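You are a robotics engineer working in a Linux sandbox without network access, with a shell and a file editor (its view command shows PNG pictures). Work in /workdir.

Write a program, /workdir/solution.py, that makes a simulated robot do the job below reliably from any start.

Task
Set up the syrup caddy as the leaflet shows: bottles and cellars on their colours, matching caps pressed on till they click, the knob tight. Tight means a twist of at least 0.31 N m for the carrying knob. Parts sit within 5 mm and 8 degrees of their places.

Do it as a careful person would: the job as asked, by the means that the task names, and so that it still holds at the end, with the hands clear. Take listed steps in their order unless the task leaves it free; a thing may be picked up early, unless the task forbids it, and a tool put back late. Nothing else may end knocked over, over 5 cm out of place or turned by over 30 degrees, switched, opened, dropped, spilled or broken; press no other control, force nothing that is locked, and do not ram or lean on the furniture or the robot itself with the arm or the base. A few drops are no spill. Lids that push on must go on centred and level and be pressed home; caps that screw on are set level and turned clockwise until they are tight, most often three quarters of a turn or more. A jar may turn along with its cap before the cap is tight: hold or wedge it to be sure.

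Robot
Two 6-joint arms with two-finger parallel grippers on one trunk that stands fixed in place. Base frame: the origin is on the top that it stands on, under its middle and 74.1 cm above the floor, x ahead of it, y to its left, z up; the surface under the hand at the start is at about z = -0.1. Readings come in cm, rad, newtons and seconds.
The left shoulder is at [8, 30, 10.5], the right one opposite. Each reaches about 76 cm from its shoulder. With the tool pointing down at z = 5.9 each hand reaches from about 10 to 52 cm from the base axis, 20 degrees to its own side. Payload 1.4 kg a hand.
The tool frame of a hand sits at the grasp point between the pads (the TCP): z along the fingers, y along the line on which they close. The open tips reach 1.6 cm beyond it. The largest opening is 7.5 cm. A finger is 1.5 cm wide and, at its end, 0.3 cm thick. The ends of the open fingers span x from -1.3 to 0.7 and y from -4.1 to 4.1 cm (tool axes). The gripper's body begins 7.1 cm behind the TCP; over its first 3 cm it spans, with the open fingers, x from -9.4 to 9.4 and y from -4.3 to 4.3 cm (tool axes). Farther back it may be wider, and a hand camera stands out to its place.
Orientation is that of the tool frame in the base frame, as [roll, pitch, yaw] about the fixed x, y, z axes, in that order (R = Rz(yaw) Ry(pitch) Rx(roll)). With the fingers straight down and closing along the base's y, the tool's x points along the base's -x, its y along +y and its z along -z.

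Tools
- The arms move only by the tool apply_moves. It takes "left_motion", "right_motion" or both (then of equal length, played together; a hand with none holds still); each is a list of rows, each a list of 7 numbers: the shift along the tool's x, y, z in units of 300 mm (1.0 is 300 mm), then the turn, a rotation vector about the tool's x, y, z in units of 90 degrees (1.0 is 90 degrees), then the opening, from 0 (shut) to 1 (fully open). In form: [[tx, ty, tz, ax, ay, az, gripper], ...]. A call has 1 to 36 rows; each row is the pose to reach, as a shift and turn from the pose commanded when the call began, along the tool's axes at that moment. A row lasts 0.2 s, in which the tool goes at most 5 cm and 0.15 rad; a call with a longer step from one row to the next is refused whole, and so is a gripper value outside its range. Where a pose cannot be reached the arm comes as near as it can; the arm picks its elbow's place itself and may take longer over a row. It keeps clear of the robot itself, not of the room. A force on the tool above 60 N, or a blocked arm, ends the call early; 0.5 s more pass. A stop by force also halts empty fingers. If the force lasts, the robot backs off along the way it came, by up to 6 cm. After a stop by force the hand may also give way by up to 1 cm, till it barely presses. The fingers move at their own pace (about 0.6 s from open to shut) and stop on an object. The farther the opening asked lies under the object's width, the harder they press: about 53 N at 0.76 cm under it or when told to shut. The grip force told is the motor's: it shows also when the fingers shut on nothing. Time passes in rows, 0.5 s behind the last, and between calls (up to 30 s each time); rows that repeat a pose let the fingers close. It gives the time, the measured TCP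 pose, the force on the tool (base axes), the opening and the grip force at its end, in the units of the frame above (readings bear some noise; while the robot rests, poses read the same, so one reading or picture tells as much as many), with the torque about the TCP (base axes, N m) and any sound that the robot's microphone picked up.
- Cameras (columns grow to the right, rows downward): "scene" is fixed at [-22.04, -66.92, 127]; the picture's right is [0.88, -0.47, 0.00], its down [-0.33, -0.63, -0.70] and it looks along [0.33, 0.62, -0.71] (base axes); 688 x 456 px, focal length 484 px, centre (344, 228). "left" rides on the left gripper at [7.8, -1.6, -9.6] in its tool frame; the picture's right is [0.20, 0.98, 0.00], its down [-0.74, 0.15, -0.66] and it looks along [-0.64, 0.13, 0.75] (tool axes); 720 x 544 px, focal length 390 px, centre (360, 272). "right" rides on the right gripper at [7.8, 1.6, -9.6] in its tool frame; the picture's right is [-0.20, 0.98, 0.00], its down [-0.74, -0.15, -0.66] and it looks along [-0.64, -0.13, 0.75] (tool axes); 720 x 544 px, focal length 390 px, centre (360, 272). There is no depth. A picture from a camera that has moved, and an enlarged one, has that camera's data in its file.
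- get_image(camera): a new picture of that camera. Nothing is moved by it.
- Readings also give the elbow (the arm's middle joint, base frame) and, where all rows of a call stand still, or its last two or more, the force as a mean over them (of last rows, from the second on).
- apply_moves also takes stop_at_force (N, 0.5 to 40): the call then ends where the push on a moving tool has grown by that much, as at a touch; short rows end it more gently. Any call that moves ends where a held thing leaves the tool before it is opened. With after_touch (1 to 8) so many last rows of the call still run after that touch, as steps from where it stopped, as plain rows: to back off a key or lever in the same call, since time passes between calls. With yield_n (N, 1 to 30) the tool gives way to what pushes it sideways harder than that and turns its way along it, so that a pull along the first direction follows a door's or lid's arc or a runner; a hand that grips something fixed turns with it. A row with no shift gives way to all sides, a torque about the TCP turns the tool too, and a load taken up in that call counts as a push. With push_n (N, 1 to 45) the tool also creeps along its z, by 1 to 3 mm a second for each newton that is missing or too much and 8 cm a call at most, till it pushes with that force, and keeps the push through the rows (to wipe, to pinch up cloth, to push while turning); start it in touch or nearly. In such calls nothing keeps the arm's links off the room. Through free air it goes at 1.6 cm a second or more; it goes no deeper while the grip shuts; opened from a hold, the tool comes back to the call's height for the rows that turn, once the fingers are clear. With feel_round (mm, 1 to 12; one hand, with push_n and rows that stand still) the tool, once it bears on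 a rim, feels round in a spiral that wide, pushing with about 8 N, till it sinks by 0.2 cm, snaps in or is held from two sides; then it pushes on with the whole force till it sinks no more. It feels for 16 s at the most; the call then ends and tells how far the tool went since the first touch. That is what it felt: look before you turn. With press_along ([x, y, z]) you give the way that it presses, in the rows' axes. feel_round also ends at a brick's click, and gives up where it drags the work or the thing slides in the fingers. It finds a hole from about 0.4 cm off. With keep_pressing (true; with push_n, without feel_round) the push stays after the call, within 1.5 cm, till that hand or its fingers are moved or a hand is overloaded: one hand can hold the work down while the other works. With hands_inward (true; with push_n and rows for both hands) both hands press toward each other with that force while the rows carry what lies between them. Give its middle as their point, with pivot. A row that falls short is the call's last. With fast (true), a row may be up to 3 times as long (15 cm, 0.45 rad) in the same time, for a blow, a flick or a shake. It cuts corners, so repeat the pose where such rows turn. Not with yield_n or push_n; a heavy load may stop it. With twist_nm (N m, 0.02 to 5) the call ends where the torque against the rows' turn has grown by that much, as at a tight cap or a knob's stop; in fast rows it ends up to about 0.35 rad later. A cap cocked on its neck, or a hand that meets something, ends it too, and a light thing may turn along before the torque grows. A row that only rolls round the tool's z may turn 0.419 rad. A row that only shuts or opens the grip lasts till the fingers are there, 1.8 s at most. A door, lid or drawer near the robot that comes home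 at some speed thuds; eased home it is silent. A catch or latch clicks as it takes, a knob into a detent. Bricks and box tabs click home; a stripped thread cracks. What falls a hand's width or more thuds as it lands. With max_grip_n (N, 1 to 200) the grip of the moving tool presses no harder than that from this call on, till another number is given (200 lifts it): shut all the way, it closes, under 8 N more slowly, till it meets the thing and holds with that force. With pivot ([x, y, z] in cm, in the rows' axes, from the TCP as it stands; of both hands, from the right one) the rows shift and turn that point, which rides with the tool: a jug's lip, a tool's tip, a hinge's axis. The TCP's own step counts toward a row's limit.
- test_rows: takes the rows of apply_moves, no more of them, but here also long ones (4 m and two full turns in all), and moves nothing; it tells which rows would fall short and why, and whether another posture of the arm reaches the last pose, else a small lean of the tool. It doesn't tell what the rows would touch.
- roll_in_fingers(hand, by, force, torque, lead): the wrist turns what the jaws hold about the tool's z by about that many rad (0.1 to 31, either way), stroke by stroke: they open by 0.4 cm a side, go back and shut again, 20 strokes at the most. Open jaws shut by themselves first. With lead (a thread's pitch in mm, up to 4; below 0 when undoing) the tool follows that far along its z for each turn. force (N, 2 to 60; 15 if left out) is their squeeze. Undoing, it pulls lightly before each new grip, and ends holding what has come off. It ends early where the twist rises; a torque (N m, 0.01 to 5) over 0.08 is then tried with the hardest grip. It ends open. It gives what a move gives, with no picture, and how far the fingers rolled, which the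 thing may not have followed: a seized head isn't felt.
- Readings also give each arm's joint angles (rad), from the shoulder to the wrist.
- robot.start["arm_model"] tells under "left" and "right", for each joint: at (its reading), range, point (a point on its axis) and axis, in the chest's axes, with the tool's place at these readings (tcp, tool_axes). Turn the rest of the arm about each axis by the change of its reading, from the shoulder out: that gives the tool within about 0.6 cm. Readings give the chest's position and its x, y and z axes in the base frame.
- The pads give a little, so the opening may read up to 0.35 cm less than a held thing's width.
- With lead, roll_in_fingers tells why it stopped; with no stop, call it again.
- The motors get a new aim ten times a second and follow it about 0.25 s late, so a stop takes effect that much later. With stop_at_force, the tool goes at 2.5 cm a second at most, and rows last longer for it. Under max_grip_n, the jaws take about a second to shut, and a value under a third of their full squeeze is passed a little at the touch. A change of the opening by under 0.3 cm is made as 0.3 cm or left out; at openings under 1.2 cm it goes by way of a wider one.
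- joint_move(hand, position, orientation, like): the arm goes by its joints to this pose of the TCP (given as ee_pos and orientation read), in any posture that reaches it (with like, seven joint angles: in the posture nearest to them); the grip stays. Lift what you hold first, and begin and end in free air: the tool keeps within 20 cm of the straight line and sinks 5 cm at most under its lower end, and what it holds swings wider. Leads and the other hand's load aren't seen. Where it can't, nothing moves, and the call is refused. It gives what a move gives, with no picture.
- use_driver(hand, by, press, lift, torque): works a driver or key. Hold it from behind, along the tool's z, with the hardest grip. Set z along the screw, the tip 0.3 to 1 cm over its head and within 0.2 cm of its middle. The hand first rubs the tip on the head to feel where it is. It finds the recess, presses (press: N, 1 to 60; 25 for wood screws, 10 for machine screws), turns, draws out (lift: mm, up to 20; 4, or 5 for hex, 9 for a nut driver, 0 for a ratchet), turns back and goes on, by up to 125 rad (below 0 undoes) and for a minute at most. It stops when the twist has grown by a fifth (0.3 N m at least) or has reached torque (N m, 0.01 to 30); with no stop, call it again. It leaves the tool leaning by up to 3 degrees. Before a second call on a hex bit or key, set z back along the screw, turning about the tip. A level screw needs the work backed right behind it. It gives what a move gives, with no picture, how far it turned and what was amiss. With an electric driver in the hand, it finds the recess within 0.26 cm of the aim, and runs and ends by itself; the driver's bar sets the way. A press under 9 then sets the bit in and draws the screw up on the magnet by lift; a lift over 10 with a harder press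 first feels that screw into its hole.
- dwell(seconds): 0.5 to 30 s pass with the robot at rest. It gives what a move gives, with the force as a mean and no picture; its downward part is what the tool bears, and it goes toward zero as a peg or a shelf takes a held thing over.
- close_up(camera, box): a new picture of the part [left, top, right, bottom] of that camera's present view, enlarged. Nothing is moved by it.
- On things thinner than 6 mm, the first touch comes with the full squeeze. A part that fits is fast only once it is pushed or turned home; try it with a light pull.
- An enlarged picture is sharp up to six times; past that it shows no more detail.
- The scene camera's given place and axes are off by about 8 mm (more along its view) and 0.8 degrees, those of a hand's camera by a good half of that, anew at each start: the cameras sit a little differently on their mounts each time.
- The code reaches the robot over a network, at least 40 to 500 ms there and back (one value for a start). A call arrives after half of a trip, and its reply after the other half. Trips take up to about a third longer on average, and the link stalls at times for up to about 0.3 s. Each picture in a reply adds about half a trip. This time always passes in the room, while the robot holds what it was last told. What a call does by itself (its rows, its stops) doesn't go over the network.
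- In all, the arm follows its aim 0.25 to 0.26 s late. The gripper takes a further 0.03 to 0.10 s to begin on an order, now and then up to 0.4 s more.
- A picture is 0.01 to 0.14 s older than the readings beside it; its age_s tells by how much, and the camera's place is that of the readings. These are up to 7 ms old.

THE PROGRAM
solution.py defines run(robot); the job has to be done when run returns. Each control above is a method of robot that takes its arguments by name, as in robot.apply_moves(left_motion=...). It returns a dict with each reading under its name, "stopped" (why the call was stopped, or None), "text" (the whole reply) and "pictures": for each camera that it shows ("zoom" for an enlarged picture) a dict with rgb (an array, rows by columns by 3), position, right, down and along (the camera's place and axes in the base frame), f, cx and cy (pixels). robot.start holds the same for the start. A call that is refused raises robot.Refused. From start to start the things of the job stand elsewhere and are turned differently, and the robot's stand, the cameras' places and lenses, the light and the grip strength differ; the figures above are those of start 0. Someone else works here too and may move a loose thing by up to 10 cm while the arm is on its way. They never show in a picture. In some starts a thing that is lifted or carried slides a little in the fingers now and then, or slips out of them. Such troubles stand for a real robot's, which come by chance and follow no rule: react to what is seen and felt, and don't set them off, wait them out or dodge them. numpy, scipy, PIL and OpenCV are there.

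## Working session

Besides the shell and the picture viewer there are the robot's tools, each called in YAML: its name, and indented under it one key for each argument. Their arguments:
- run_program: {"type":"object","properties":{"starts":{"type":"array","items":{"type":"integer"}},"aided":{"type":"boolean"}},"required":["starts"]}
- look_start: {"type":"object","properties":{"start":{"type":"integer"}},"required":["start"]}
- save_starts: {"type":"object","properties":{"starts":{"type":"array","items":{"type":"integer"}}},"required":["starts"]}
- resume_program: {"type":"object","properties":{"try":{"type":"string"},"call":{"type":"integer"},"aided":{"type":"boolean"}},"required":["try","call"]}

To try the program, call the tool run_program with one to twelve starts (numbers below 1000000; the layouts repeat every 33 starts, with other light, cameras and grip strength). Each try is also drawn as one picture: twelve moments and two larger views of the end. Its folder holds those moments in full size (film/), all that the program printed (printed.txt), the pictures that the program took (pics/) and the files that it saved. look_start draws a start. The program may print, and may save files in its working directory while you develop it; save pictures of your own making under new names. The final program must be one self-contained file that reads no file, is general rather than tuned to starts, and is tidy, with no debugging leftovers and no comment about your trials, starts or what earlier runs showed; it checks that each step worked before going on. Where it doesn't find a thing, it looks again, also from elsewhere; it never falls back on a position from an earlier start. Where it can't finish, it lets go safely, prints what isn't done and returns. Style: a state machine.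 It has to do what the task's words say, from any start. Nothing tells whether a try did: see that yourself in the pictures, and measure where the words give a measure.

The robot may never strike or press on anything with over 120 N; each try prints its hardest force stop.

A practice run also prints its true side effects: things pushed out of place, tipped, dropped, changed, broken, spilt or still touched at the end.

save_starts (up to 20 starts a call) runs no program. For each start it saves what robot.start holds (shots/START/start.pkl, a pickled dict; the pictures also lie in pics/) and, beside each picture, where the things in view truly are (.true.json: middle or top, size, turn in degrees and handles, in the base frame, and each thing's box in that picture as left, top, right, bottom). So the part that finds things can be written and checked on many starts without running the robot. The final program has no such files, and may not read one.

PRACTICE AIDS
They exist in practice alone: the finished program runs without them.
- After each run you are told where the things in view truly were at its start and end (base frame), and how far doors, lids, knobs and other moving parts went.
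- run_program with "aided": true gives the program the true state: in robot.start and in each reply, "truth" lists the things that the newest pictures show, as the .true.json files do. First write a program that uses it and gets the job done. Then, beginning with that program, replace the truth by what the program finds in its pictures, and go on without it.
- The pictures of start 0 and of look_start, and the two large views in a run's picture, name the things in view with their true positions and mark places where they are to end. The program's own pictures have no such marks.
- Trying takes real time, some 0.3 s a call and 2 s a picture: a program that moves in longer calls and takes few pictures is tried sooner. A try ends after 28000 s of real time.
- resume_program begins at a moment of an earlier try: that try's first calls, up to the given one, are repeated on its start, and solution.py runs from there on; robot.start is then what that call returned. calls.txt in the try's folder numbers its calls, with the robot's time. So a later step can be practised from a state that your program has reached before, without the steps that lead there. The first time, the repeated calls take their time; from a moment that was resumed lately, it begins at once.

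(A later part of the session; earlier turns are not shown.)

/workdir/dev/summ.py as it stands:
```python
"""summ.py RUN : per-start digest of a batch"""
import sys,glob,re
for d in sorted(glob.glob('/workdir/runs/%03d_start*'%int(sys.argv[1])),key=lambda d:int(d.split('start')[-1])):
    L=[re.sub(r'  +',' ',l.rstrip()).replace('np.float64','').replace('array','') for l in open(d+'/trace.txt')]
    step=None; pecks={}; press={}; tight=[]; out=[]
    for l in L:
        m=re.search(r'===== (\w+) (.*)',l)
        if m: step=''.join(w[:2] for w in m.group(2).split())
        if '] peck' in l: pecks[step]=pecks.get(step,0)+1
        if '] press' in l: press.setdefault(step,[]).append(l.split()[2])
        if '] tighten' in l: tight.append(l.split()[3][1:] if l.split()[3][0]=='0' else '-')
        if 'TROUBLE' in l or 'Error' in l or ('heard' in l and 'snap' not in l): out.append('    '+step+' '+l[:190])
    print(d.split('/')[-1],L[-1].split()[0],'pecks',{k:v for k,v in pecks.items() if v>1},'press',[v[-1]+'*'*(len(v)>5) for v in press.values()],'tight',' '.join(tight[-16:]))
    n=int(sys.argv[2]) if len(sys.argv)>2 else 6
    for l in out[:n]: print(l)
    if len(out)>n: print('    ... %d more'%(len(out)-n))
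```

run_program:
  starts: [0,1,2,3,5,6,8,9,10,14,15,18]
  aided: true

```text
start 0: the program ran to its end; ended at 457 s after 221 calls; force stops 0; side effects: none; picture: runs/020_start0/film.png
truly, at the start (base frame, cm): syrup caddy base middle [25.6, 1.6, 7.2], turned 27.0 degrees; maple syrup bottle middle [45.4, 19.2, 5.1], turned -89.0 degrees; cherry syrup bottle middle [45.1, 33.2, 5.1], turned -89.0 degrees; blueberry syrup bottle middle [45.2, 26.2, 5.1], turned -89.0 degrees; apple syrup bottle middle [38.9, 29.5, 5.1], turned -89.0 degrees; small salt cellar middle [25.0, 35.2, 4.0], turned -60.0 degrees; small pepper cellar middle [38.5, 35.6, 4.0], turned -45.0 degrees; guide plate middle [43.3, -23.8, 2.8], turned -86.0 degrees; hotcake sign middle [26.4, -29.6, 4.1], turned -86.0 degrees; yellow pour cap middle [33.1, 32.9, 2.0], turned -89.0 degrees; red pour cap middle [33.4, 18.9, 2.0], turned -89.0 degrees; blue pour cap middle [25.3, 24.9, 2.0], turned 60.0 degrees; green pour cap middle [24.7, 18.2, 2.0], turned 149.0 degrees; carrying knob middle [32.5, -31.1, 2.3], turned -86.0 degrees; grey drying tray middle [36.2, 26.0, 0.5], turned -89.0 degrees; brown drying tray middle [36.5, -24.3, 0.7], turned -86.0 degrees
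truly, at the end (base frame, cm): syrup caddy base middle [25.6, 1.6, 7.2], turned 27.0 degrees; maple syrup bottle middle [45.4, 19.2, 5.1], turned -89.0 degrees; cherry syrup bottle middle [45.1, 33.2, 5.1], turned -89.0 degrees; blueberry syrup bottle middle [45.2, 26.2, 5.1], turned -89.0 degrees; apple syrup bottle middle [38.9, 29.5, 5.1], turned -89.0 degrees; small salt cellar middle [27.7, -2.6, 4.8], turned -108.0 degrees; small pepper cellar middle [24.0, 4.5, 4.8], turned -176.0 degrees; guide plate middle [25.9, 0.9, 5.3], turned -153.0 degrees; long spacer middle [25.9, 0.9, 10.0], turned -153.0 degrees; hotcake sign middle [26.4, -29.6, 4.1], turned -86.0 degrees; yellow pour cap middle [33.1, 32.9, 2.0], turned -89.0 degrees; red pour cap middle [33.4, 18.9, 2.0], turned -89.0 degrees; blue pour cap middle [25.3, 24.9, 2.0], turned 60.0 degrees; green pour cap middle [24.7, 18.2, 2.0], turned 149.0 degrees; carrying knob middle [33.5, -31.8, 2.3], turned -86.0 degrees; teal t-shirt middle [29.9, -48.3, 2.1], its own corners (two of the hem, then the upper outer ends) [[27.5, -43.4, 0.2], [30.5, -48.7, 0.1], [23.8, -51.8, 0.0], [41.3, -43.7, 0.1]], the middle of its top edge [33.6, -52.8, 0.1], 22% lying open
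pick: stopped in row 6 (left hand): the held thing left the tool; the commanded pose is now the measured one
line_up: the knob does not sit in the fingers as it should
line_up: the knob does not sit in the fingers as it should
line_up: the knob does not sit in the fingers as it should
line_up: the knob does not sit in the fingers as it should
line_up: the knob does not sit in the fingers as it should
line_up: the knob does not sit in the fingers as it should
line_up: the knob does not sit in the fingers as it should
line_up: the knob does not sit in the fingers as it should
line_up: the knob does not sit in the fingers as it should
Not done: the knob is not in its place.
Not done: the green bottle is not in its place.
Not done: the blue bottle is not in its place.
Not done: the red bottle is not in its place.
Not done: the yellow bottle is not in its place.
Not done: the green cap is not in its place.
Not done: the blue cap is not in its place.
Not done: the red cap is not in its place.
Not done: the yellow cap is not in its place.
Not done: the sign is not in its place.

start 1: the program did not end by itself; ended at 126 s after 53 calls; force stops 0; side effects: none; picture: runs/020_start1/film.png
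truly, at the start (base frame, cm): syrup caddy base middle [21.2, 6.8, 7.2], turned -3.0 degrees; maple syrup bottle middle [36.2, 27.9, 5.2], turned -84.0 degrees; cherry syrup bottle middle [34.7, 41.8, 5.2], turned -84.0 degrees; blueberry syrup bottle middle [35.5, 34.8, 5.2], turned -84.0 degrees; apple syrup bottle middle [28.8, 37.7, 5.2], turned -84.0 degrees; guide plate middle [38.0, -15.3, 2.9], turned -82.0 degrees; short spacer middle [23.4, -12.1, 1.7], turned 59.0 degrees; long spacer middle [27.5, -19.8, 3.4], turned 127.0 degrees; hotcake sign middle [21.5, -22.2, 4.1], turned -82.0 degrees; yellow pour cap middle [18.5, 27.7, 2.0], turned 82.0 degrees; red pour cap middle [24.3, 26.6, 2.0], turned -84.0 degrees; blue pour cap middle [23.5, 33.6, 2.0], turned -84.0 degrees; green pour cap middle [29.9, 30.2, 2.0], turned -84.0 degrees; grey drying tray middle [26.5, 33.9, 0.5], turned -84.0 degrees; brown drying tray middle [31.3, -16.3, 0.8], turned -82.0 degrees; teal t-shirt middle [26.4, -40.7, 2.2], its own corners (two of the hem, then the upper outer ends) [[23.6, -35.9, 0.3], [27.0, -41.0, 0.1], [20.6, -44.6, 0.1], [37.4, -35.1, 0.1]], the middle of its top edge [30.4, -44.9, 0.2], 22% lying open
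truly, at the end (base frame, cm): syrup caddy base middle [21.2, 6.8, 7.2], turned -3.0 degrees; maple syrup bottle middle [36.2, 27.9, 5.2], turned -84.0 degrees; cherry syrup bottle middle [34.7, 41.8, 5.2], turned -84.0 degrees; blueberry syrup bottle middle [35.5, 34.8, 5.2], turned -84.0 degrees; apple syrup bottle middle [28.8, 37.7, 5.2], turned -84.0 degrees; small salt cellar middle [16.2, 36.8, 4.1], turned -84.0 degrees; small pepper cellar middle [16.5, 42.3, 4.1], turned -84.0 degrees; guide plate middle [38.0, -15.3, 2.9], turned -82.0 degrees; short spacer middle [23.4, -12.1, 1.7], turned 59.0 degrees; long spacer middle [27.5, -19.8, 3.4], turned 127.0 degrees; hotcake sign middle [21.5, -22.2, 4.1], turned -82.0 degrees; yellow pour cap middle [18.5, 27.7, 2.0], turned 82.0 degrees; red pour cap middle [24.3, 26.6, 2.0], turned -84.0 degrees; blue pour cap middle [23.5, 33.6, 2.0], turned -84.0 degrees; green pour cap middle [29.9, 30.2, 2.0], turned -84.0 degrees; carrying knob middle [26.8, -26.2, 2.3], turned -30.0 degrees

start 2: the program did not end by itself; ended at 262 s after 97 calls; force stops 0; side effects: none; picture: runs/020_start2/film.png
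truly, at the start (base frame, cm): syrup caddy base middle [31.9, 7.5, 6.6], turned 12.0 degrees; maple syrup bottle middle [44.2, 25.3, 4.5], turned -85.0 degrees; cherry syrup bottle middle [43.0, 39.2, 4.5], turned -85.0 degrees; blueberry syrup bottle middle [43.6, 32.3, 4.5], turned -85.0 degrees; apple syrup bottle middle [37.0, 35.2, 4.5], turned -85.0 degrees; small salt cellar middle [24.3, 34.6, 3.4], turned -85.0 degrees; small pepper cellar middle [25.0, 26.7, 3.4], turned -85.0 degrees; guide plate middle [45.6, -16.7, 2.2], turned -85.0 degrees; short spacer middle [35.6, -9.1, 1.0], turned -178.0 degrees; yellow pour cap middle [31.1, 38.2, 1.4], turned -85.0 degrees; red pour cap middle [31.0, 24.7, 1.4], turned 176.0 degrees; blue pour cap middle [31.7, 31.3, 1.4], turned -85.0 degrees; green pour cap middle [38.0, 27.8, 1.4], turned -85.0 degrees; carrying knob middle [27.2, -15.6, 1.7], turned 18.0 degrees; grey drying tray middle [34.7, 31.5, -0.1], turned -85.0 degrees; brown drying tray middle [38.8, -17.3, 0.1], turned -85.0 degrees
truly, at the end (base frame, cm): syrup caddy base middle [31.9, 7.5, 6.6], turned 12.0 degrees; maple syrup bottle middle [44.2, 25.3, 4.5], turned -85.0 degrees; cherry syrup bottle middle [43.0, 39.2, 4.5], turned -85.0 degrees; blueberry syrup bottle middle [43.6, 32.3, 4.5], turned -85.0 degrees; apple syrup bottle middle [37.0, 35.2, 4.5], turned -85.0 degrees; small salt cellar middle [24.3, 34.6, 3.4], turned -85.0 degrees; small pepper cellar middle [25.0, 26.7, 3.4], turned -85.0 degrees; guide plate middle [32.0, 6.7, 4.7], turned 12.0 degrees; short spacer middle [32.1, 6.7, 1.8], turned -174.0 degrees; long spacer middle [33.1, -20.4, 2.8], turned 41.0 degrees; hotcake sign middle [28.7, -22.7, 3.5], turned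 -85.0 degrees; yellow pour cap middle [31.1, 38.2, 1.4], turned -85.0 degrees; red pour cap middle [31.0, 24.7, 1.4], turned 176.0 degrees; blue pour cap middle [31.7, 31.3, 1.4], turned -85.0 degrees; green pour cap middle [38.0, 27.8, 1.4], turned -85.0 degrees; carrying knob middle [27.2, -15.6, 1.7], turned 18.0 degrees

start 3: the program did not end by itself; ended at 827 s after 412 calls; force stops 0; side effects: none; picture: runs/020_start3/film.png
truly, at the start (base frame, cm): syrup caddy base middle [32.2, -0.9, 6.4], turned 86.0 degrees; maple syrup bottle middle [44.1, 14.4, 4.3], turned -98.0 degrees; cherry syrup bottle middle [46.0, 28.3, 4.3], turned -98.0 degrees; blueberry syrup bottle middle [45.1, 21.3, 4.3], turned -98.0 degrees; apple syrup bottle middle [39.3, 25.6, 4.3], turned -98.0 degrees; small salt cellar middle [26.7, 27.8, 3.2], turned -98.0 degrees; small pepper cellar middle [25.8, 15.0, 3.2], turned -165.0 degrees; guide plate middle [36.5, -26.9, 2.0], turned -98.0 degrees; short spacer middle [18.4, -22.7, 0.8], turned 68.0 degrees; long spacer middle [24.1, -17.2, 2.6], turned 112.0 degrees; yellow pour cap middle [34.1, 29.8, 1.2], turned -98.0 degrees; red pour cap middle [24.6, 21.5, 1.2], turned -71.0 degrees; blue pour cap middle [33.2, 22.9, 1.2], turned -98.0 degrees; green pour cap middle [38.6, 18.1, 1.2], turned -98.0 degrees; grey drying tray middle [36.1, 22.5, -0.3], turned -98.0 degrees; brown drying tray middle [29.8, -26.0, -0.1], turned -98.0 degrees
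truly, at the end (base frame, cm): syrup caddy base middle [32.5, -1.1, 6.4], turned 84.0 degrees; maple syrup bottle middle [44.1, 14.4, 4.3], turned -98.0 degrees; cherry syrup bottle middle [46.0, 28.3, 4.3], turned -98.0 degrees; blueberry syrup bottle middle [29.5, -6.7, 5.1], turned 102.0 degrees; apple syrup bottle middle [30.8, 5.0, 5.1], turned -139.0 degrees; small salt cellar middle [37.1, -1.6, 4.0], turned -65.0 degrees; small pepper cellar middle [29.2, -0.7, 4.0], turned 77.0 degrees; guide plate middle [33.3, -1.2, 4.5], turned -96.0 degrees; long spacer middle [33.2, -1.2, 9.2], turned 159.0 degrees; hotcake sign middle [18.8, -29.0, 3.3], turned -98.0 degrees; yellow pour cap middle [34.1, 29.8, 1.2], turned -98.0 degrees; red pour cap middle [24.6, 21.5, 1.2], turned -71.0 degrees; blue pour cap middle [33.2, 22.9, 1.2], turned -98.0 degrees; green pour cap middle [38.6, 18.1, 1.2], turned -98.0 degrees; carrying knob middle [33.3, -1.2, 14.2], turned -6.0 degrees; teal t-shirt middle [18.4, -49.8, 1.3], its own corners (two of the hem, then the upper outer ends) [[16.8, -44.5, -0.6], [19.0, -50.3, -0.7], [11.9, -52.2, -0.8], [30.4, -47.0, -0.7]], the middle of its top edge [21.3, -54.8, -0.7], 22% lying open
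line_up: the knob does not sit in the fingers as it should
line_up: the knob does not sit in the fingers as it should
line_up: the knob does not sit in the fingers as it should
The knob is tight: 0.52 N m.

start 5: the program did not end by itself; ended at 267 s after 116 calls; force stops 0; side effects: none; picture: runs/020_start5/film.png
truly, at the start (base frame, cm): syrup caddy base middle [21.0, 12.6, 6.5], turned -173.0 degrees; maple syrup bottle middle [35.8, 31.8, 4.4], turned -76.0 degrees; cherry syrup bottle middle [32.3, 45.4, 4.4], turned -76.0 degrees; blueberry syrup bottle middle [34.0, 38.6, 4.4], turned -76.0 degrees; apple syrup bottle middle [27.1, 40.4, 4.4], turned -76.0 degrees; small salt cellar middle [14.3, 34.2, 3.3], turned 89.0 degrees; small pepper cellar middle [22.7, 29.7, 3.3], turned 41.0 degrees; guide plate middle [39.7, -4.3, 2.1], turned -79.0 degrees; short spacer middle [26.9, -6.9, 0.9], turned 54.0 degrees; long spacer middle [29.8, -12.5, 2.7], turned -159.0 degrees; hotcake sign middle [28.3, -19.2, 3.4], turned -76.0 degrees; yellow pour cap middle [18.5, 44.1, 1.3], turned 134.0 degrees; red pour cap middle [16.9, 24.7, 1.3], turned -73.0 degrees; blue pour cap middle [12.3, 42.4, 1.3], turned -101.0 degrees; green pour cap middle [19.7, 37.0, 1.3], turned -54.0 degrees; carrying knob middle [34.1, -21.5, 1.6], turned 26.0 degrees
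truly, at the end (base frame, cm): syrup caddy base middle [21.0, 12.6, 6.5], turned -173.0 degrees; maple syrup bottle middle [35.8, 31.8, 4.4], turned -76.0 degrees; cherry syrup bottle middle [32.3, 45.4, 4.4], turned -76.0 degrees; blueberry syrup bottle middle [34.0, 38.6, 4.4], turned -76.0 degrees; small salt cellar middle [14.3, 34.2, 3.3], turned 89.0 degrees; small pepper cellar middle [22.7, 29.7, 3.3], turned 41.0 degrees; guide plate middle [20.9, 13.4, 4.6], turned -174.0 degrees; long spacer middle [29.8, -12.5, 2.7], turned -159.0 degrees; hotcake sign middle [28.3, -19.2, 3.4], turned -76.0 degrees; yellow pour cap middle [18.5, 44.1, 1.3], turned 134.0 degrees; blue pour cap middle [12.3, 42.4, 1.3], turned -101.0 degrees; green pour cap middle [19.7, 37.0, 1.3], turned -54.0 degrees; carrying knob middle [34.1, -21.5, 1.6], turned 26.0 degrees; teal t-shirt middle [35.9, -37.5, 1.4], its own corners (two of the hem, then the upper outer ends) [[32.4, -33.2, -0.5], [36.6, -37.7, -0.6], [30.7, -42.2, -0.7], [46.0, -30.4, -0.6]], the middle of its top edge [40.4, -41.0, -0.6], 22% lying open; grey drying tray middle [25.3, 36.4, -0.2], turned -76.0 degrees; syrup caddy leaflet middle [54.6, 18.6, 12.5], turned -76.0 degrees

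start 6: the program ran to its end; ended at 1226 s after 555 calls; force stops 0; side effects: none; picture: runs/020_start6/film.png
truly, at the start (base frame, cm): syrup caddy base middle [38.7, 6.4, 7.1], turned 86.0 degrees; maple syrup bottle middle [41.4, 25.7, 5.1], turned -81.0 degrees; cherry syrup bottle middle [39.3, 39.6, 5.1], turned -81.0 degrees; blueberry syrup bottle middle [40.3, 32.7, 5.1], turned -81.0 degrees; apple syrup bottle middle [33.6, 35.1, 5.1], turned -81.0 degrees; small salt cellar middle [20.3, 30.4, 4.0], turned 95.0 degrees; small pepper cellar middle [23.6, 24.6, 4.0], turned 13.0 degrees; guide plate middle [51.5, -24.0, 2.7], turned 105.0 degrees; short spacer middle [38.1, -13.5, 1.6], turned 23.0 degrees; long spacer middle [31.5, -21.9, 3.3], turned 77.0 degrees; hotcake sign middle [28.2, -23.1, 4.0], turned -83.0 degrees; yellow pour cap middle [27.4, 37.7, 1.9], turned -81.0 degrees; red pour cap middle [29.6, 23.9, 1.9], turned -81.0 degrees; blue pour cap middle [22.4, 36.5, 1.9], turned -80.0 degrees; green pour cap middle [35.0, 27.8, 1.9], turned -81.0 degrees; carrying knob middle [33.4, -26.8, 2.2], turned 87.0 degrees
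truly, at the end (base frame, cm): syrup caddy base middle [38.5, 6.3, 7.1], turned 85.0 degrees; maple syrup bottle middle [41.7, 0.2, 5.9], turned -115.0 degrees; cherry syrup bottle middle [42.7, 12.0, 5.9], turned -12.0 degrees; blueberry syrup bottle middle [35.5, 0.6, 5.9], turned -113.0 degrees; apple syrup bottle middle [36.8, 12.5, 5.9], turned -130.0 degrees; guide plate middle [39.3, 6.2, 5.3], turned 85.0 degrees; long spacer middle [39.2, 6.2, 9.9], turned -168.0 degrees; yellow pour cap middle [41.7, 0.2, 11.1], turned 170.0 degrees; red pour cap middle [42.7, 12.0, 11.1], turned 11.0 degrees; blue pour cap middle [35.5, 0.6, 11.1], turned -28.0 degrees; green pour cap middle [36.8, 12.5, 11.1], turned -139.0 degrees; carrying knob middle [39.3, 6.2, 14.9], turned 147.0 degrees; teal t-shirt middle [33.1, -43.4, 2.0], its own corners (two of the hem, then the upper outer ends) [[30.2, -38.6, 0.2], [33.8, -43.7, 0.0], [27.4, -47.3, 0.0], [44.0, -37.7, 0.0]], the middle of its top edge [37.2, -47.5, 0.0], 22% lying open; red napkin middle [23.7, 57.4, 1.3], its own corners [[19.7, 59.8, -0.1], [16.8, 50.8, 1.2], [23.6, 42.9, 0.0], [34.3, 66.5, -0.1]], 37% lying open; grey drying tray middle [31.4, 31.3, 0.4], turned -81.0 degrees; brown drying tray middle [38.1, -17.4, 0.7], turned -83.0 degrees
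The knob is tight: 0.53 N m.
The caddy is set up.

start 8: the program ran to its end; ended at 1279 s after 584 calls; force stops 0; side effects: none; picture: runs/020_start8/film.png
truly, at the start (base frame, cm): syrup caddy base middle [37.8, 9.6, 6.9], turned 20.0 degrees; maple syrup bottle middle [44.0, 26.9, 4.9], turned -82.0 degrees; cherry syrup bottle middle [42.0, 40.8, 4.9], turned -82.0 degrees; blueberry syrup bottle middle [44.6, 34.3, 4.9], turned 95.0 degrees; apple syrup bottle middle [36.3, 36.4, 4.9], turned -82.0 degrees; small salt cellar middle [23.6, 35.1, 3.8], turned -82.0 degrees; small pepper cellar middle [24.8, 27.2, 3.8], turned -82.0 degrees; guide plate middle [47.9, -15.0, 2.6], turned -82.0 degrees; short spacer middle [37.9, -15.6, 1.4], turned 48.0 degrees; long spacer middle [29.3, -13.1, 3.1], turned -95.0 degrees; hotcake sign middle [31.4, -21.9, 3.8], turned -82.0 degrees; yellow pour cap middle [30.1, 39.0, 1.7], turned -82.0 degrees; red pour cap middle [26.2, 22.1, 1.7], turned 107.0 degrees; blue pour cap middle [31.1, 32.1, 1.7], turned -82.0 degrees; green pour cap middle [32.8, 26.0, 1.7], turned 18.0 degrees; carrying knob middle [37.7, -23.0, 2.0], turned -82.0 degrees
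truly, at the end (base frame, cm): syrup caddy base middle [37.5, 9.6, 6.9], turned 17.0 degrees; maple syrup bottle middle [33.0, 4.2, 5.7], turned 176.0 degrees; cherry syrup bottle middle [44.3, 7.9, 5.7], turned -87.0 degrees; blueberry syrup bottle middle [31.0, 10.0, 5.7], turned -174.0 degrees; apple syrup bottle middle [42.5, 13.5, 5.7], turned -24.0 degrees; small salt cellar middle [38.9, 5.2, 4.6], turned -147.0 degrees; small pepper cellar middle [36.7, 12.7, 4.6], turned -147.0 degrees; guide plate middle [37.8, 8.9, 5.1], turned -163.0 degrees; long spacer middle [37.8, 8.8, 9.7], turned -104.0 degrees; hotcake sign middle [35.4, 16.2, 4.6], turned -162.0 degrees; yellow pour cap middle [33.0, 4.2, 10.9], turned -133.0 degrees; red pour cap middle [44.3, 7.9, 10.9], turned -161.0 degrees; blue pour cap middle [31.0, 10.0, 10.9], turned -95.0 degrees; green pour cap middle [42.5, 13.5, 10.9], turned 35.0 degrees; carrying knob middle [37.7, 8.8, 14.7], turned -129.0 degrees; teal t-shirt middle [36.9, -42.0, 1.9], its own corners (two of the hem, then the upper outer ends) [[33.9, -37.3, 0.0], [37.5, -42.3, -0.1], [31.2, -46.1, -0.2], [47.6, -36.0, -0.2]], the middle of its top edge [41.0, -46.0, -0.1], 22% lying open
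The knob is tight: 0.53 N m.
line_up: there is no free way for the right arm
The caddy is set up.

start 9: the program did not end by itself; ended at 962 s after 447 calls; force stops 0; side effects: none; picture: runs/020_start9/film.png
truly, at the start (base frame, cm): syrup caddy base middle [29.5, 5.3, 6.3], turned -85.0 degrees; maple syrup bottle middle [44.5, 23.5, 4.2], turned -85.0 degrees; cherry syrup bottle middle [43.4, 37.5, 4.2], turned -85.0 degrees; blueberry syrup bottle middle [46.2, 31.5, 4.2], turned 9.0 degrees; apple syrup bottle middle [37.0, 38.0, 4.2], turned -79.0 degrees; small salt cellar middle [23.1, 37.7, 3.1], turned 117.0 degrees; small pepper cellar middle [30.1, 30.2, 3.1], turned -98.0 degrees; guide plate middle [45.7, -18.5, 1.9], turned -85.0 degrees; short spacer middle [26.6, -13.8, 0.7], turned -143.0 degrees; long spacer middle [34.4, -19.5, 2.5], turned -85.0 degrees; hotcake sign middle [28.8, -24.4, 3.2], turned -85.0 degrees; yellow pour cap middle [31.4, 36.5, 1.1], turned -85.0 degrees; red pour cap middle [32.5, 22.5, 1.1], turned -85.0 degrees; blue pour cap middle [24.5, 19.7, 1.1], turned 74.0 degrees; green pour cap middle [38.3, 26.0, 1.1], turned -85.0 degrees; carrying knob middle [35.6, -24.6, 1.4], turned 144.0 degrees
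truly, at the end (base frame, cm): syrup caddy base middle [29.2, 5.0, 6.3], turned -97.0 degrees; maple syrup bottle middle [26.0, 11.6, 5.0], turned -125.0 degrees; cherry syrup bottle middle [24.5, -0.5, 5.0], turned 158.0 degrees; blueberry syrup bottle middle [32.2, 10.5, 5.0], turned 156.0 degrees; apple syrup bottle middle [30.6, -1.2, 5.0], turned -130.0 degrees; small salt cellar middle [24.3, 5.6, 3.9], turned -63.0 degrees; small pepper cellar middle [32.2, 4.6, 3.9], turned -68.0 degrees; guide plate middle [28.3, 5.1, 4.4], turned -98.0 degrees; long spacer middle [28.2, 5.1, 9.1], turned -119.0 degrees; hotcake sign middle [28.8, -24.4, 3.2], turned -85.0 degrees; yellow pour cap middle [31.4, 36.5, 1.1], turned -85.0 degrees; red pour cap middle [32.5, 22.5, 1.1], turned -85.0 degrees; blue pour cap middle [24.5, 19.7, 1.1], turned 74.0 degrees; green pour cap middle [30.6, -1.2, 10.3], turned -114.0 degrees; carrying knob middle [28.3, 5.1, 14.1], turned -174.0 degrees; teal t-shirt middle [33.0, -44.8, 1.2], its own corners (two of the hem, then the upper outer ends) [[30.2, -40.0, -0.7], [33.6, -45.2, -0.8], [27.1, -48.6, -0.9], [44.1, -39.5, -0.8]], the middle of its top edge [36.8, -49.1, -0.8], 22% lying open
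line_up: the knob does not sit in the fingers as it should
line_up: the knob does not sit in the fingers as it should
The knob is tight: 0.52 N m.

start 10: the program did not end by itself; ended at 398 s after 184 calls; force stops 0; side effects: none; picture: runs/020_start10/film.png
truly, at the start (base frame, cm): syrup caddy base middle [26.3, 2.9, 6.3], turned -171.0 degrees; maple syrup bottle middle [42.8, 20.4, 4.3], turned -88.0 degrees; cherry syrup bottle middle [42.2, 34.4, 4.3], turned -88.0 degrees; blueberry syrup bottle middle [42.5, 27.4, 4.3], turned -88.0 degrees; apple syrup bottle middle [36.1, 30.7, 4.3], turned -88.0 degrees; small salt cellar middle [23.3, 30.7, 3.2], turned -88.0 degrees; small pepper cellar middle [22.8, 25.2, 3.2], turned 131.0 degrees; guide plate middle [43.0, -19.6, 2.0], turned -89.0 degrees; short spacer middle [25.1, -18.5, 0.8], turned 11.0 degrees; long spacer middle [26.9, -14.0, 2.5], turned -5.0 degrees; hotcake sign middle [25.8, -24.6, 3.2], turned -89.0 degrees; yellow pour cap middle [30.2, 34.0, 1.1], turned -88.0 degrees; red pour cap middle [30.8, 20.0, 1.1], turned -88.0 degrees; blue pour cap middle [29.9, 27.8, 1.1], turned -86.0 degrees; green pour cap middle [36.8, 18.2, 1.1], turned -70.0 degrees; carrying knob middle [31.9, -26.4, 1.4], turned -89.0 degrees
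truly, at the end (base frame, cm): syrup caddy base middle [26.3, 2.9, 6.3], turned -171.0 degrees; maple syrup bottle middle [42.8, 20.4, 4.3], turned -88.0 degrees; cherry syrup bottle middle [42.2, 34.4, 4.3], turned -88.0 degrees; blueberry syrup bottle middle [42.5, 27.4, 4.3], turned -88.0 degrees; apple syrup bottle middle [36.1, 30.7, 4.3], turned -88.0 degrees; small salt cellar middle [25.5, 7.9, 4.0], turned 175.0 degrees; small pepper cellar middle [26.6, -0.2, 4.0], turned 140.0 degrees; guide plate middle [26.1, 3.7, 4.5], turned 9.0 degrees; long spacer middle [26.2, 3.8, 9.1], turned -28.0 degrees; hotcake sign middle [25.8, -24.6, 3.2], turned -89.0 degrees; yellow pour cap middle [30.2, 34.0, 1.1], turned -88.0 degrees; red pour cap middle [30.8, 20.0, 1.1], turned -88.0 degrees; blue pour cap middle [29.9, 27.8, 1.1], turned -86.0 degrees; green pour cap middle [36.8, 18.2, 1.1], turned -70.0 degrees; carrying knob middle [32.0, -26.2, 1.4], turned -88.0 degrees; brown drying tray middle [36.2, -19.8, -0.1], turned -89.0 degrees
line_up: the knob does not sit in the fingers as it should
line_up: the knob does not sit in the fingers as it should
line_up: the knob does not sit in the fingers as it should
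line_up: the knob does not sit in the fingers as it should
line_up: the knob does not sit in the fingers as it should
line_up: the knob does not sit in the fingers as it should

start 14: the program ran to its end; ended at 1502 s after 808 calls; force stops 0; side effects: none; picture: runs/020_start14/film.png
truly, at the start (base frame, cm): syrup caddy base middle [41.4, -1.1, 6.3], turned 97.0 degrees; maple syrup bottle middle [47.8, 16.2, 4.3], turned -94.0 degrees; cherry syrup bottle middle [48.8, 30.2, 4.3], turned -94.0 degrees; blueberry syrup bottle middle [48.3, 23.2, 4.3], turned -94.0 degrees; apple syrup bottle middle [42.2, 27.1, 4.3], turned -94.0 degrees; small salt cellar middle [30.8, 27.4, 3.2], turned -161.0 degrees; small pepper cellar middle [30.9, 22.2, 3.2], turned 80.0 degrees; guide plate middle [42.8, -25.5, 2.0], turned -94.0 degrees; long spacer middle [31.5, -24.8, 2.5], turned -94.0 degrees; hotcake sign middle [25.2, -28.8, 3.2], turned -94.0 degrees; yellow pour cap middle [36.8, 31.0, 1.1], turned -94.0 degrees; red pour cap middle [31.6, 15.4, 1.1], turned -92.0 degrees; blue pour cap middle [36.3, 24.0, 1.1], turned -94.0 degrees; green pour cap middle [42.0, 19.6, 1.1], turned -94.0 degrees; carrying knob middle [29.5, -34.3, 1.4], turned 140.0 degrees; grey drying tray middle [39.3, 23.8, -0.4], turned -94.0 degrees
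truly, at the end (base frame, cm): syrup caddy base middle [42.7, 1.9, 6.3], turned 98.0 degrees; maple syrup bottle middle [47.1, -3.6, 5.1], turned -46.0 degrees; cherry syrup bottle middle [45.8, 8.4, 5.1], turned 174.0 degrees; blueberry syrup bottle middle [41.0, -4.2, 5.1], turned -62.0 degrees; apple syrup bottle middle [39.7, 7.8, 5.1], turned -131.0 degrees; small salt cellar middle [47.4, 2.4, 4.0], turned -145.0 degrees; small pepper cellar middle [39.5, 1.5, 4.0], turned -15.0 degrees; guide plate middle [43.6, 2.0, 4.4], turned -84.0 degrees; long spacer middle [43.4, 2.0, 9.1], turned -100.0 degrees; hotcake sign middle [35.9, 1.0, 4.0], turned -83.0 degrees; yellow pour cap middle [47.1, -3.6, 10.3], turned -94.0 degrees; red pour cap middle [45.8, 8.4, 10.3], turned -62.0 degrees; blue pour cap middle [41.0, -4.2, 10.3], turned -169.0 degrees; green pour cap middle [39.7, 7.8, 10.3], turned -139.0 degrees; carrying knob middle [43.6, 2.0, 14.1], turned -155.0 degrees; teal t-shirt middle [26.3, -49.6, 1.2], its own corners (two of the hem, then the upper outer ends) [[24.3, -44.4, -0.6], [26.8, -50.1, -0.8], [19.9, -52.5, -0.8], [38.0, -46.0, -0.8]], the middle of its top edge [29.5, -54.4, -0.8], 22% lying open
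The knob is tight: 0.51 N m.
line_up: the caddy is not where it was
insert: the sign does not go in
insert: the sign does not go in
insert: the sign does not go in
The caddy is set up.

start 15: the program ran to its end; ended at 1850 s after 939 calls; force stops 0; side effects: none; picture: runs/020_start15/film.png
truly, at the start (base frame, cm): syrup caddy base middle [37.0, 5.9, 6.9], turned -79.0 degrees; maple syrup bottle middle [45.0, 23.1, 4.9], turned -86.0 degrees; cherry syrup bottle middle [44.0, 37.0, 4.9], turned -86.0 degrees; blueberry syrup bottle middle [44.5, 30.1, 4.9], turned -86.0 degrees; apple syrup bottle middle [38.0, 33.1, 4.9], turned -86.0 degrees; small salt cellar middle [26.1, 19.2, 3.8], turned 84.0 degrees; small pepper cellar middle [39.6, 20.2, 3.8], turned -18.0 degrees; guide plate middle [45.2, -19.6, 2.6], turned -86.0 degrees; short spacer middle [31.9, -15.0, 1.4], turned -85.0 degrees; long spacer middle [34.0, -20.3, 3.1], turned -86.0 degrees; hotcake sign middle [28.3, -25.2, 3.8], turned -86.0 degrees; yellow pour cap middle [32.1, 36.2, 1.7], turned -86.0 degrees; red pour cap middle [25.6, 27.3, 1.7], turned 45.0 degrees; blue pour cap middle [31.7, 30.9, 1.7], turned -166.0 degrees; green pour cap middle [38.8, 25.7, 1.7], turned -86.0 degrees; carrying knob middle [34.4, -26.8, 2.0], turned -86.0 degrees
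truly, at the end (base frame, cm): syrup caddy base middle [36.9, 5.8, 6.9], turned -79.0 degrees; maple syrup bottle middle [31.9, 10.9, 5.7], turned -106.0 degrees; cherry syrup bottle middle [34.0, -0.7, 5.7], turned -178.0 degrees; blueberry syrup bottle middle [38.0, 12.2, 5.7], turned 32.0 degrees; apple syrup bottle middle [40.1, 0.5, 5.7], turned -113.0 degrees; small salt cellar middle [32.2, 5.0, 4.6], turned -17.0 degrees; small pepper cellar middle [40.0, 6.3, 4.6], turned 144.0 degrees; guide plate middle [36.1, 5.7, 5.1], turned -79.0 degrees; long spacer middle [36.1, 5.7, 9.7], turned -67.0 degrees; hotcake sign middle [43.1, 5.8, 4.6], turned -79.0 degrees; yellow pour cap middle [31.9, 10.9, 10.9], turned -75.0 degrees; red pour cap middle [34.0, -0.7, 10.9], turned -28.0 degrees; blue pour cap middle [38.0, 12.2, 10.9], turned -170.0 degrees; green pour cap middle [40.1, 0.5, 10.9], turned -119.0 degrees; carrying knob middle [36.1, 5.6, 14.7], turned -35.0 degrees; teal t-shirt middle [32.6, -45.1, 1.9], its own corners (two of the hem, then the upper outer ends) [[29.9, -40.2, 0.0], [33.2, -45.4, -0.2], [26.6, -48.8, -0.2], [43.7, -39.9, -0.2]], the middle of its top edge [36.4, -49.4, -0.1], 22% lying open
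line_up: the knob does not sit in the fingers as it should
The knob is tight: 0.53 N m.
insert: the sign does not go in
insert: the sign does not go in
insert: the sign does not go in
check: the sign is not on its seat
pick: the sign was not found
pick: the sign was not found
pick: the sign was not found
pick: the sign was not found
pick: the sign was not found
Not done: the sign is not in its place.

start 18: the program ran to its end; ended at 1058 s after 547 calls; force stops 0; side effects: none; picture: runs/020_start18/film.png
truly, at the start (base frame, cm): syrup caddy base middle [23.0, -23.2, 7.1], turned -113.0 degrees; maple syrup bottle middle [44.7, -10.9, 5.0], turned -103.0 degrees; cherry syrup bottle middle [47.9, 2.7, 5.0], turned -103.0 degrees; blueberry syrup bottle middle [46.3, -4.1, 5.0], turned -103.0 degrees; apple syrup bottle middle [40.9, 0.7, 5.0], turned -103.0 degrees; small salt cellar middle [29.5, 6.2, 3.9], turned 31.0 degrees; small pepper cellar middle [28.7, -3.3, 3.9], turned -136.0 degrees; guide plate middle [32.8, -50.7, 2.7], turned -104.0 degrees; short spacer middle [23.3, -42.6, 1.5], turned 11.0 degrees; long spacer middle [18.0, -56.3, 3.3], turned -151.0 degrees; hotcake sign middle [14.9, -50.9, 4.0], turned -104.0 degrees; yellow pour cap middle [36.2, 5.4, 1.9], turned -103.0 degrees; red pour cap middle [33.0, -8.2, 1.9], turned -103.0 degrees; blue pour cap middle [34.6, -1.4, 1.9], turned -103.0 degrees; green pour cap middle [39.5, -6.6, 1.9], turned -103.0 degrees; red napkin middle [39.4, 25.4, 1.3], its own corners [[36.5, 29.1, -0.1], [30.6, 21.6, 1.2], [34.2, 11.9, 0.0], [52.5, 30.2, -0.1]], 37% lying open
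truly, at the end (base frame, cm): syrup caddy base middle [23.0, -23.2, 7.1], turned -118.0 degrees; maple syrup bottle middle [22.2, -16.0, 5.8], turned -135.0 degrees; cherry syrup bottle middle [16.5, -26.6, 5.8], turned -145.0 degrees; blueberry syrup bottle middle [27.9, -19.1, 5.8], turned -110.0 degrees; apple syrup bottle middle [22.2, -29.5, 5.8], turned 102.0 degrees; small salt cellar middle [18.9, -21.0, 4.7], turned -162.0 degrees; small pepper cellar middle [25.7, -24.7, 4.7], turned 103.0 degrees; guide plate middle [22.2, -22.8, 5.2], turned -118.0 degrees; long spacer middle [22.3, -22.9, 9.9], turned -101.0 degrees; hotcake sign middle [29.1, -26.2, 4.8], turned 62.0 degrees; yellow pour cap middle [22.2, -16.0, 11.1], turned -95.0 degrees; red pour cap middle [16.5, -26.6, 11.1], turned -124.0 degrees; blue pour cap middle [27.9, -19.1, 11.1], turned -102.0 degrees; green pour cap middle [22.2, -29.5, 11.1], turned 176.0 degrees; carrying knob middle [22.2, -22.8, 14.9], turned -120.0 degrees; brown drying tray middle [26.2, -49.1, 0.6], turned -104.0 degrees
The knob is tight: 0.59 N m.
The caddy is set up.
```

```bash
cd /workdir; python dev/summ.py 20
```

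```text
020_start0 [221|457|74] pecks {} press [] tight 
    blce [100|247|53] heard ['stopped in row 6 (left hand): the held thing left the tool; the commanded pose is now the measured one']
    blce [100|247|53] TROUBLE pick stopped in row 6 (left hand): the held thing left the tool; the commanded pose is now the measured one [ 38.4 35.6 0.3 -45. 0. ]
    kn [171|379|68] TROUBLE line_up the knob does not sit in the fingers as it should [26.5 0.5 15.2 0. 1. ]
    kn [174|382|69] TROUBLE line_up the knob does not sit in the fingers as it should [26.6 0.7 15.2 0. 1. ]
    kn [177|384|69] TROUBLE line_up the knob does not sit in the fingers as it should [26.5 0.7 15.1 0. 2. ]
    kn [190|409|71] TROUBLE line_up the knob does not sit in the fingers as it should [26.6 0.4 15.1 0. 1. ]
    ... 5 more
020_start1 [53|126|39] pecks {} press [] tight 
020_start2 [97|261|47] pecks {} press [] tight 
020_start3 [412|826|82] pecks {} press [] tight .27 .51 .53
    kn [155|346|68] TROUBLE line_up the knob does not sit in the fingers as it should [33.2 -1.2 14.6 12. 0. ]
    kn [158|349|69] TROUBLE line_up the knob does not sit in the fingers as it should [33.3 -1.1 14.2 12. 1. ]
    kn [161|351|69] TROUBLE line_up the knob does not sit in the fingers as it should [33.2 -1.1 14.4 12. 1. ]
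020_start5 [116|267|56] pecks {'shsp': 5} press [] tight 
020_start6 [555|1226|99] pecks {'losp': 2} press ['27', '20', '20', '20'] tight .18 .31 .47 .58
020_start8 [584|1279|114] pecks {'si': 3} press ['42', '42', '42', '34'] tight .15 .19 .36 .49 .42 .51 .55
    si [561|1227|110] TROUBLE line_up there is no free way for the right arm [ 31.5 -21.9 10. -81. 0. ]
020_start9 [447|962|89] pecks {'blce': 2} press ['42'] tight .30 .35 .43 .44 .46 .45 .51 .52
    kn [159|375|63] TROUBLE line_up the knob does not sit in the fingers as it should [ 28.9 5.1 14.5 -144. 0. ]
    kn [162|378|63] TROUBLE line_up the knob does not sit in the fingers as it should [ 28.9 5.3 14.1 -144. 1. ]
020_start10 [184|398|71] pecks {} press [] tight 
    kn [155|352|68] TROUBLE line_up the knob does not sit in the fingers as it should [26. 3.8 14.3 33. 1. ]
    kn [158|354|68] TROUBLE line_up the knob does not sit in the fingers as it should [26.1 3.6 14.4 33. 1. ]
    kn [161|357|69] TROUBLE line_up the knob does not sit in the fingers as it should [26.1 3.7 14.2 33. 1. ]
    kn [173|382|70] TROUBLE line_up the knob does not sit in the fingers as it should [26.3 3.6 14.5 25. 1. ]
    kn [176|384|70] TROUBLE line_up the knob does not sit in the fingers as it should [26.3 3.7 14.3 25. 1. ]
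    kn [179|387|71] TROUBLE line_up the knob does not sit in the fingers as it should [26.3 3.7 14.2 25. 1. ]
020_start14 [808|1502|120] pecks {'grca': 3, 'blca': 3, 'si': 49} press ['42', '42', '42', '42'] tight .34 .44 .57
    blca [482|940|90] TROUBLE line_up the caddy is not where it was [ 39.5 -7.4 10.3 -171. 2. ]
    si [614|1201|114] TROUBLE insert the sign does not go in [ 35.9 0.9 1.7 -82. 1. ]
    si [674|1291|116] TROUBLE insert the sign does not go in [ 36. 0.9 1.7 -83. 0. ]
    si [756|1416|117] TROUBLE insert the sign does not go in [ 35.7 1.3 1.7 -83. 0. ]
020_start15 [939|1850|202] pecks {'si': 55} press ['12', '12', '20', '12'] tight .30 .31 .39 .49 .57
    kn [164|358|66] TROUBLE line_up the knob does not sit in the fingers as it should [ 36.2 5.6 15.2 -16. 0. ]
    si [570|1074|105] TROUBLE insert the sign does not go in [ 43.1 6.8 2.3 -79. 1. ]
    si [632|1165|106] TROUBLE insert the sign does not go in [ 43.2 6.8 2.3 -79. 0. ]
    si [716|1291|107] TROUBLE insert the sign does not go in [ 43.1 7.3 2.3 -79. 1. ]
    si [795|1419|111] TROUBLE check the sign is not on its seat [ 43.1 5.8 0.9 -79. 0. ]
    si [825|1504|129] TROUBLE pick the sign was not found [ 43.1 5.8 0.9 -79. 0. ]
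    ... 5 more
020_start18 [547|1058|118] pecks {} press ['20', '20', '20', '20'] tight .32 .44 .42 .54 .64
```

```bash
cd /workdir; ls; ls dev; wc -l dev/p*.py; free -m; ls runs | tail -20
```

```text
dev
pics
runs
shots
solution.py
start0
build.py
common.py
devtools.py
ed.py
mock.py
mont.py
old
p0_geom.py
p1_shapes.py
p2_vision.py
p3_calib.py
p4_scene.py
p5_arm.py
p6_plan.py
p7_job.py
rt.py
shapecal.py
show.py
summ.py
t1.py
t2.py
t3.py
t4.py
t5.py
t6.py
t7.py
tr.sh
x1.py
x2.py
   166 dev/p0_geom.py
   249 dev/p1_shapes.py
   180 dev/p2_vision.py
   186 dev/p3_calib.py
   315 dev/p4_scene.py
   131 dev/p5_arm.py
   311 dev/p6_plan.py
   417 dev/p7_job.py
  1955 total
               total        used        free      shared  buff/cache   available
Mem:            3984         321        3702          13         169        3663
Swap:              0           0           0
012_start8
013_start12
014_start12
015_start12
016_start12
017_start12
018_start12
019_start12
020_start0
020_start1
020_start10
020_start14
020_start15
020_start18
020_start2
020_start3
020_start5
020_start6
020_start8
020_start9
```

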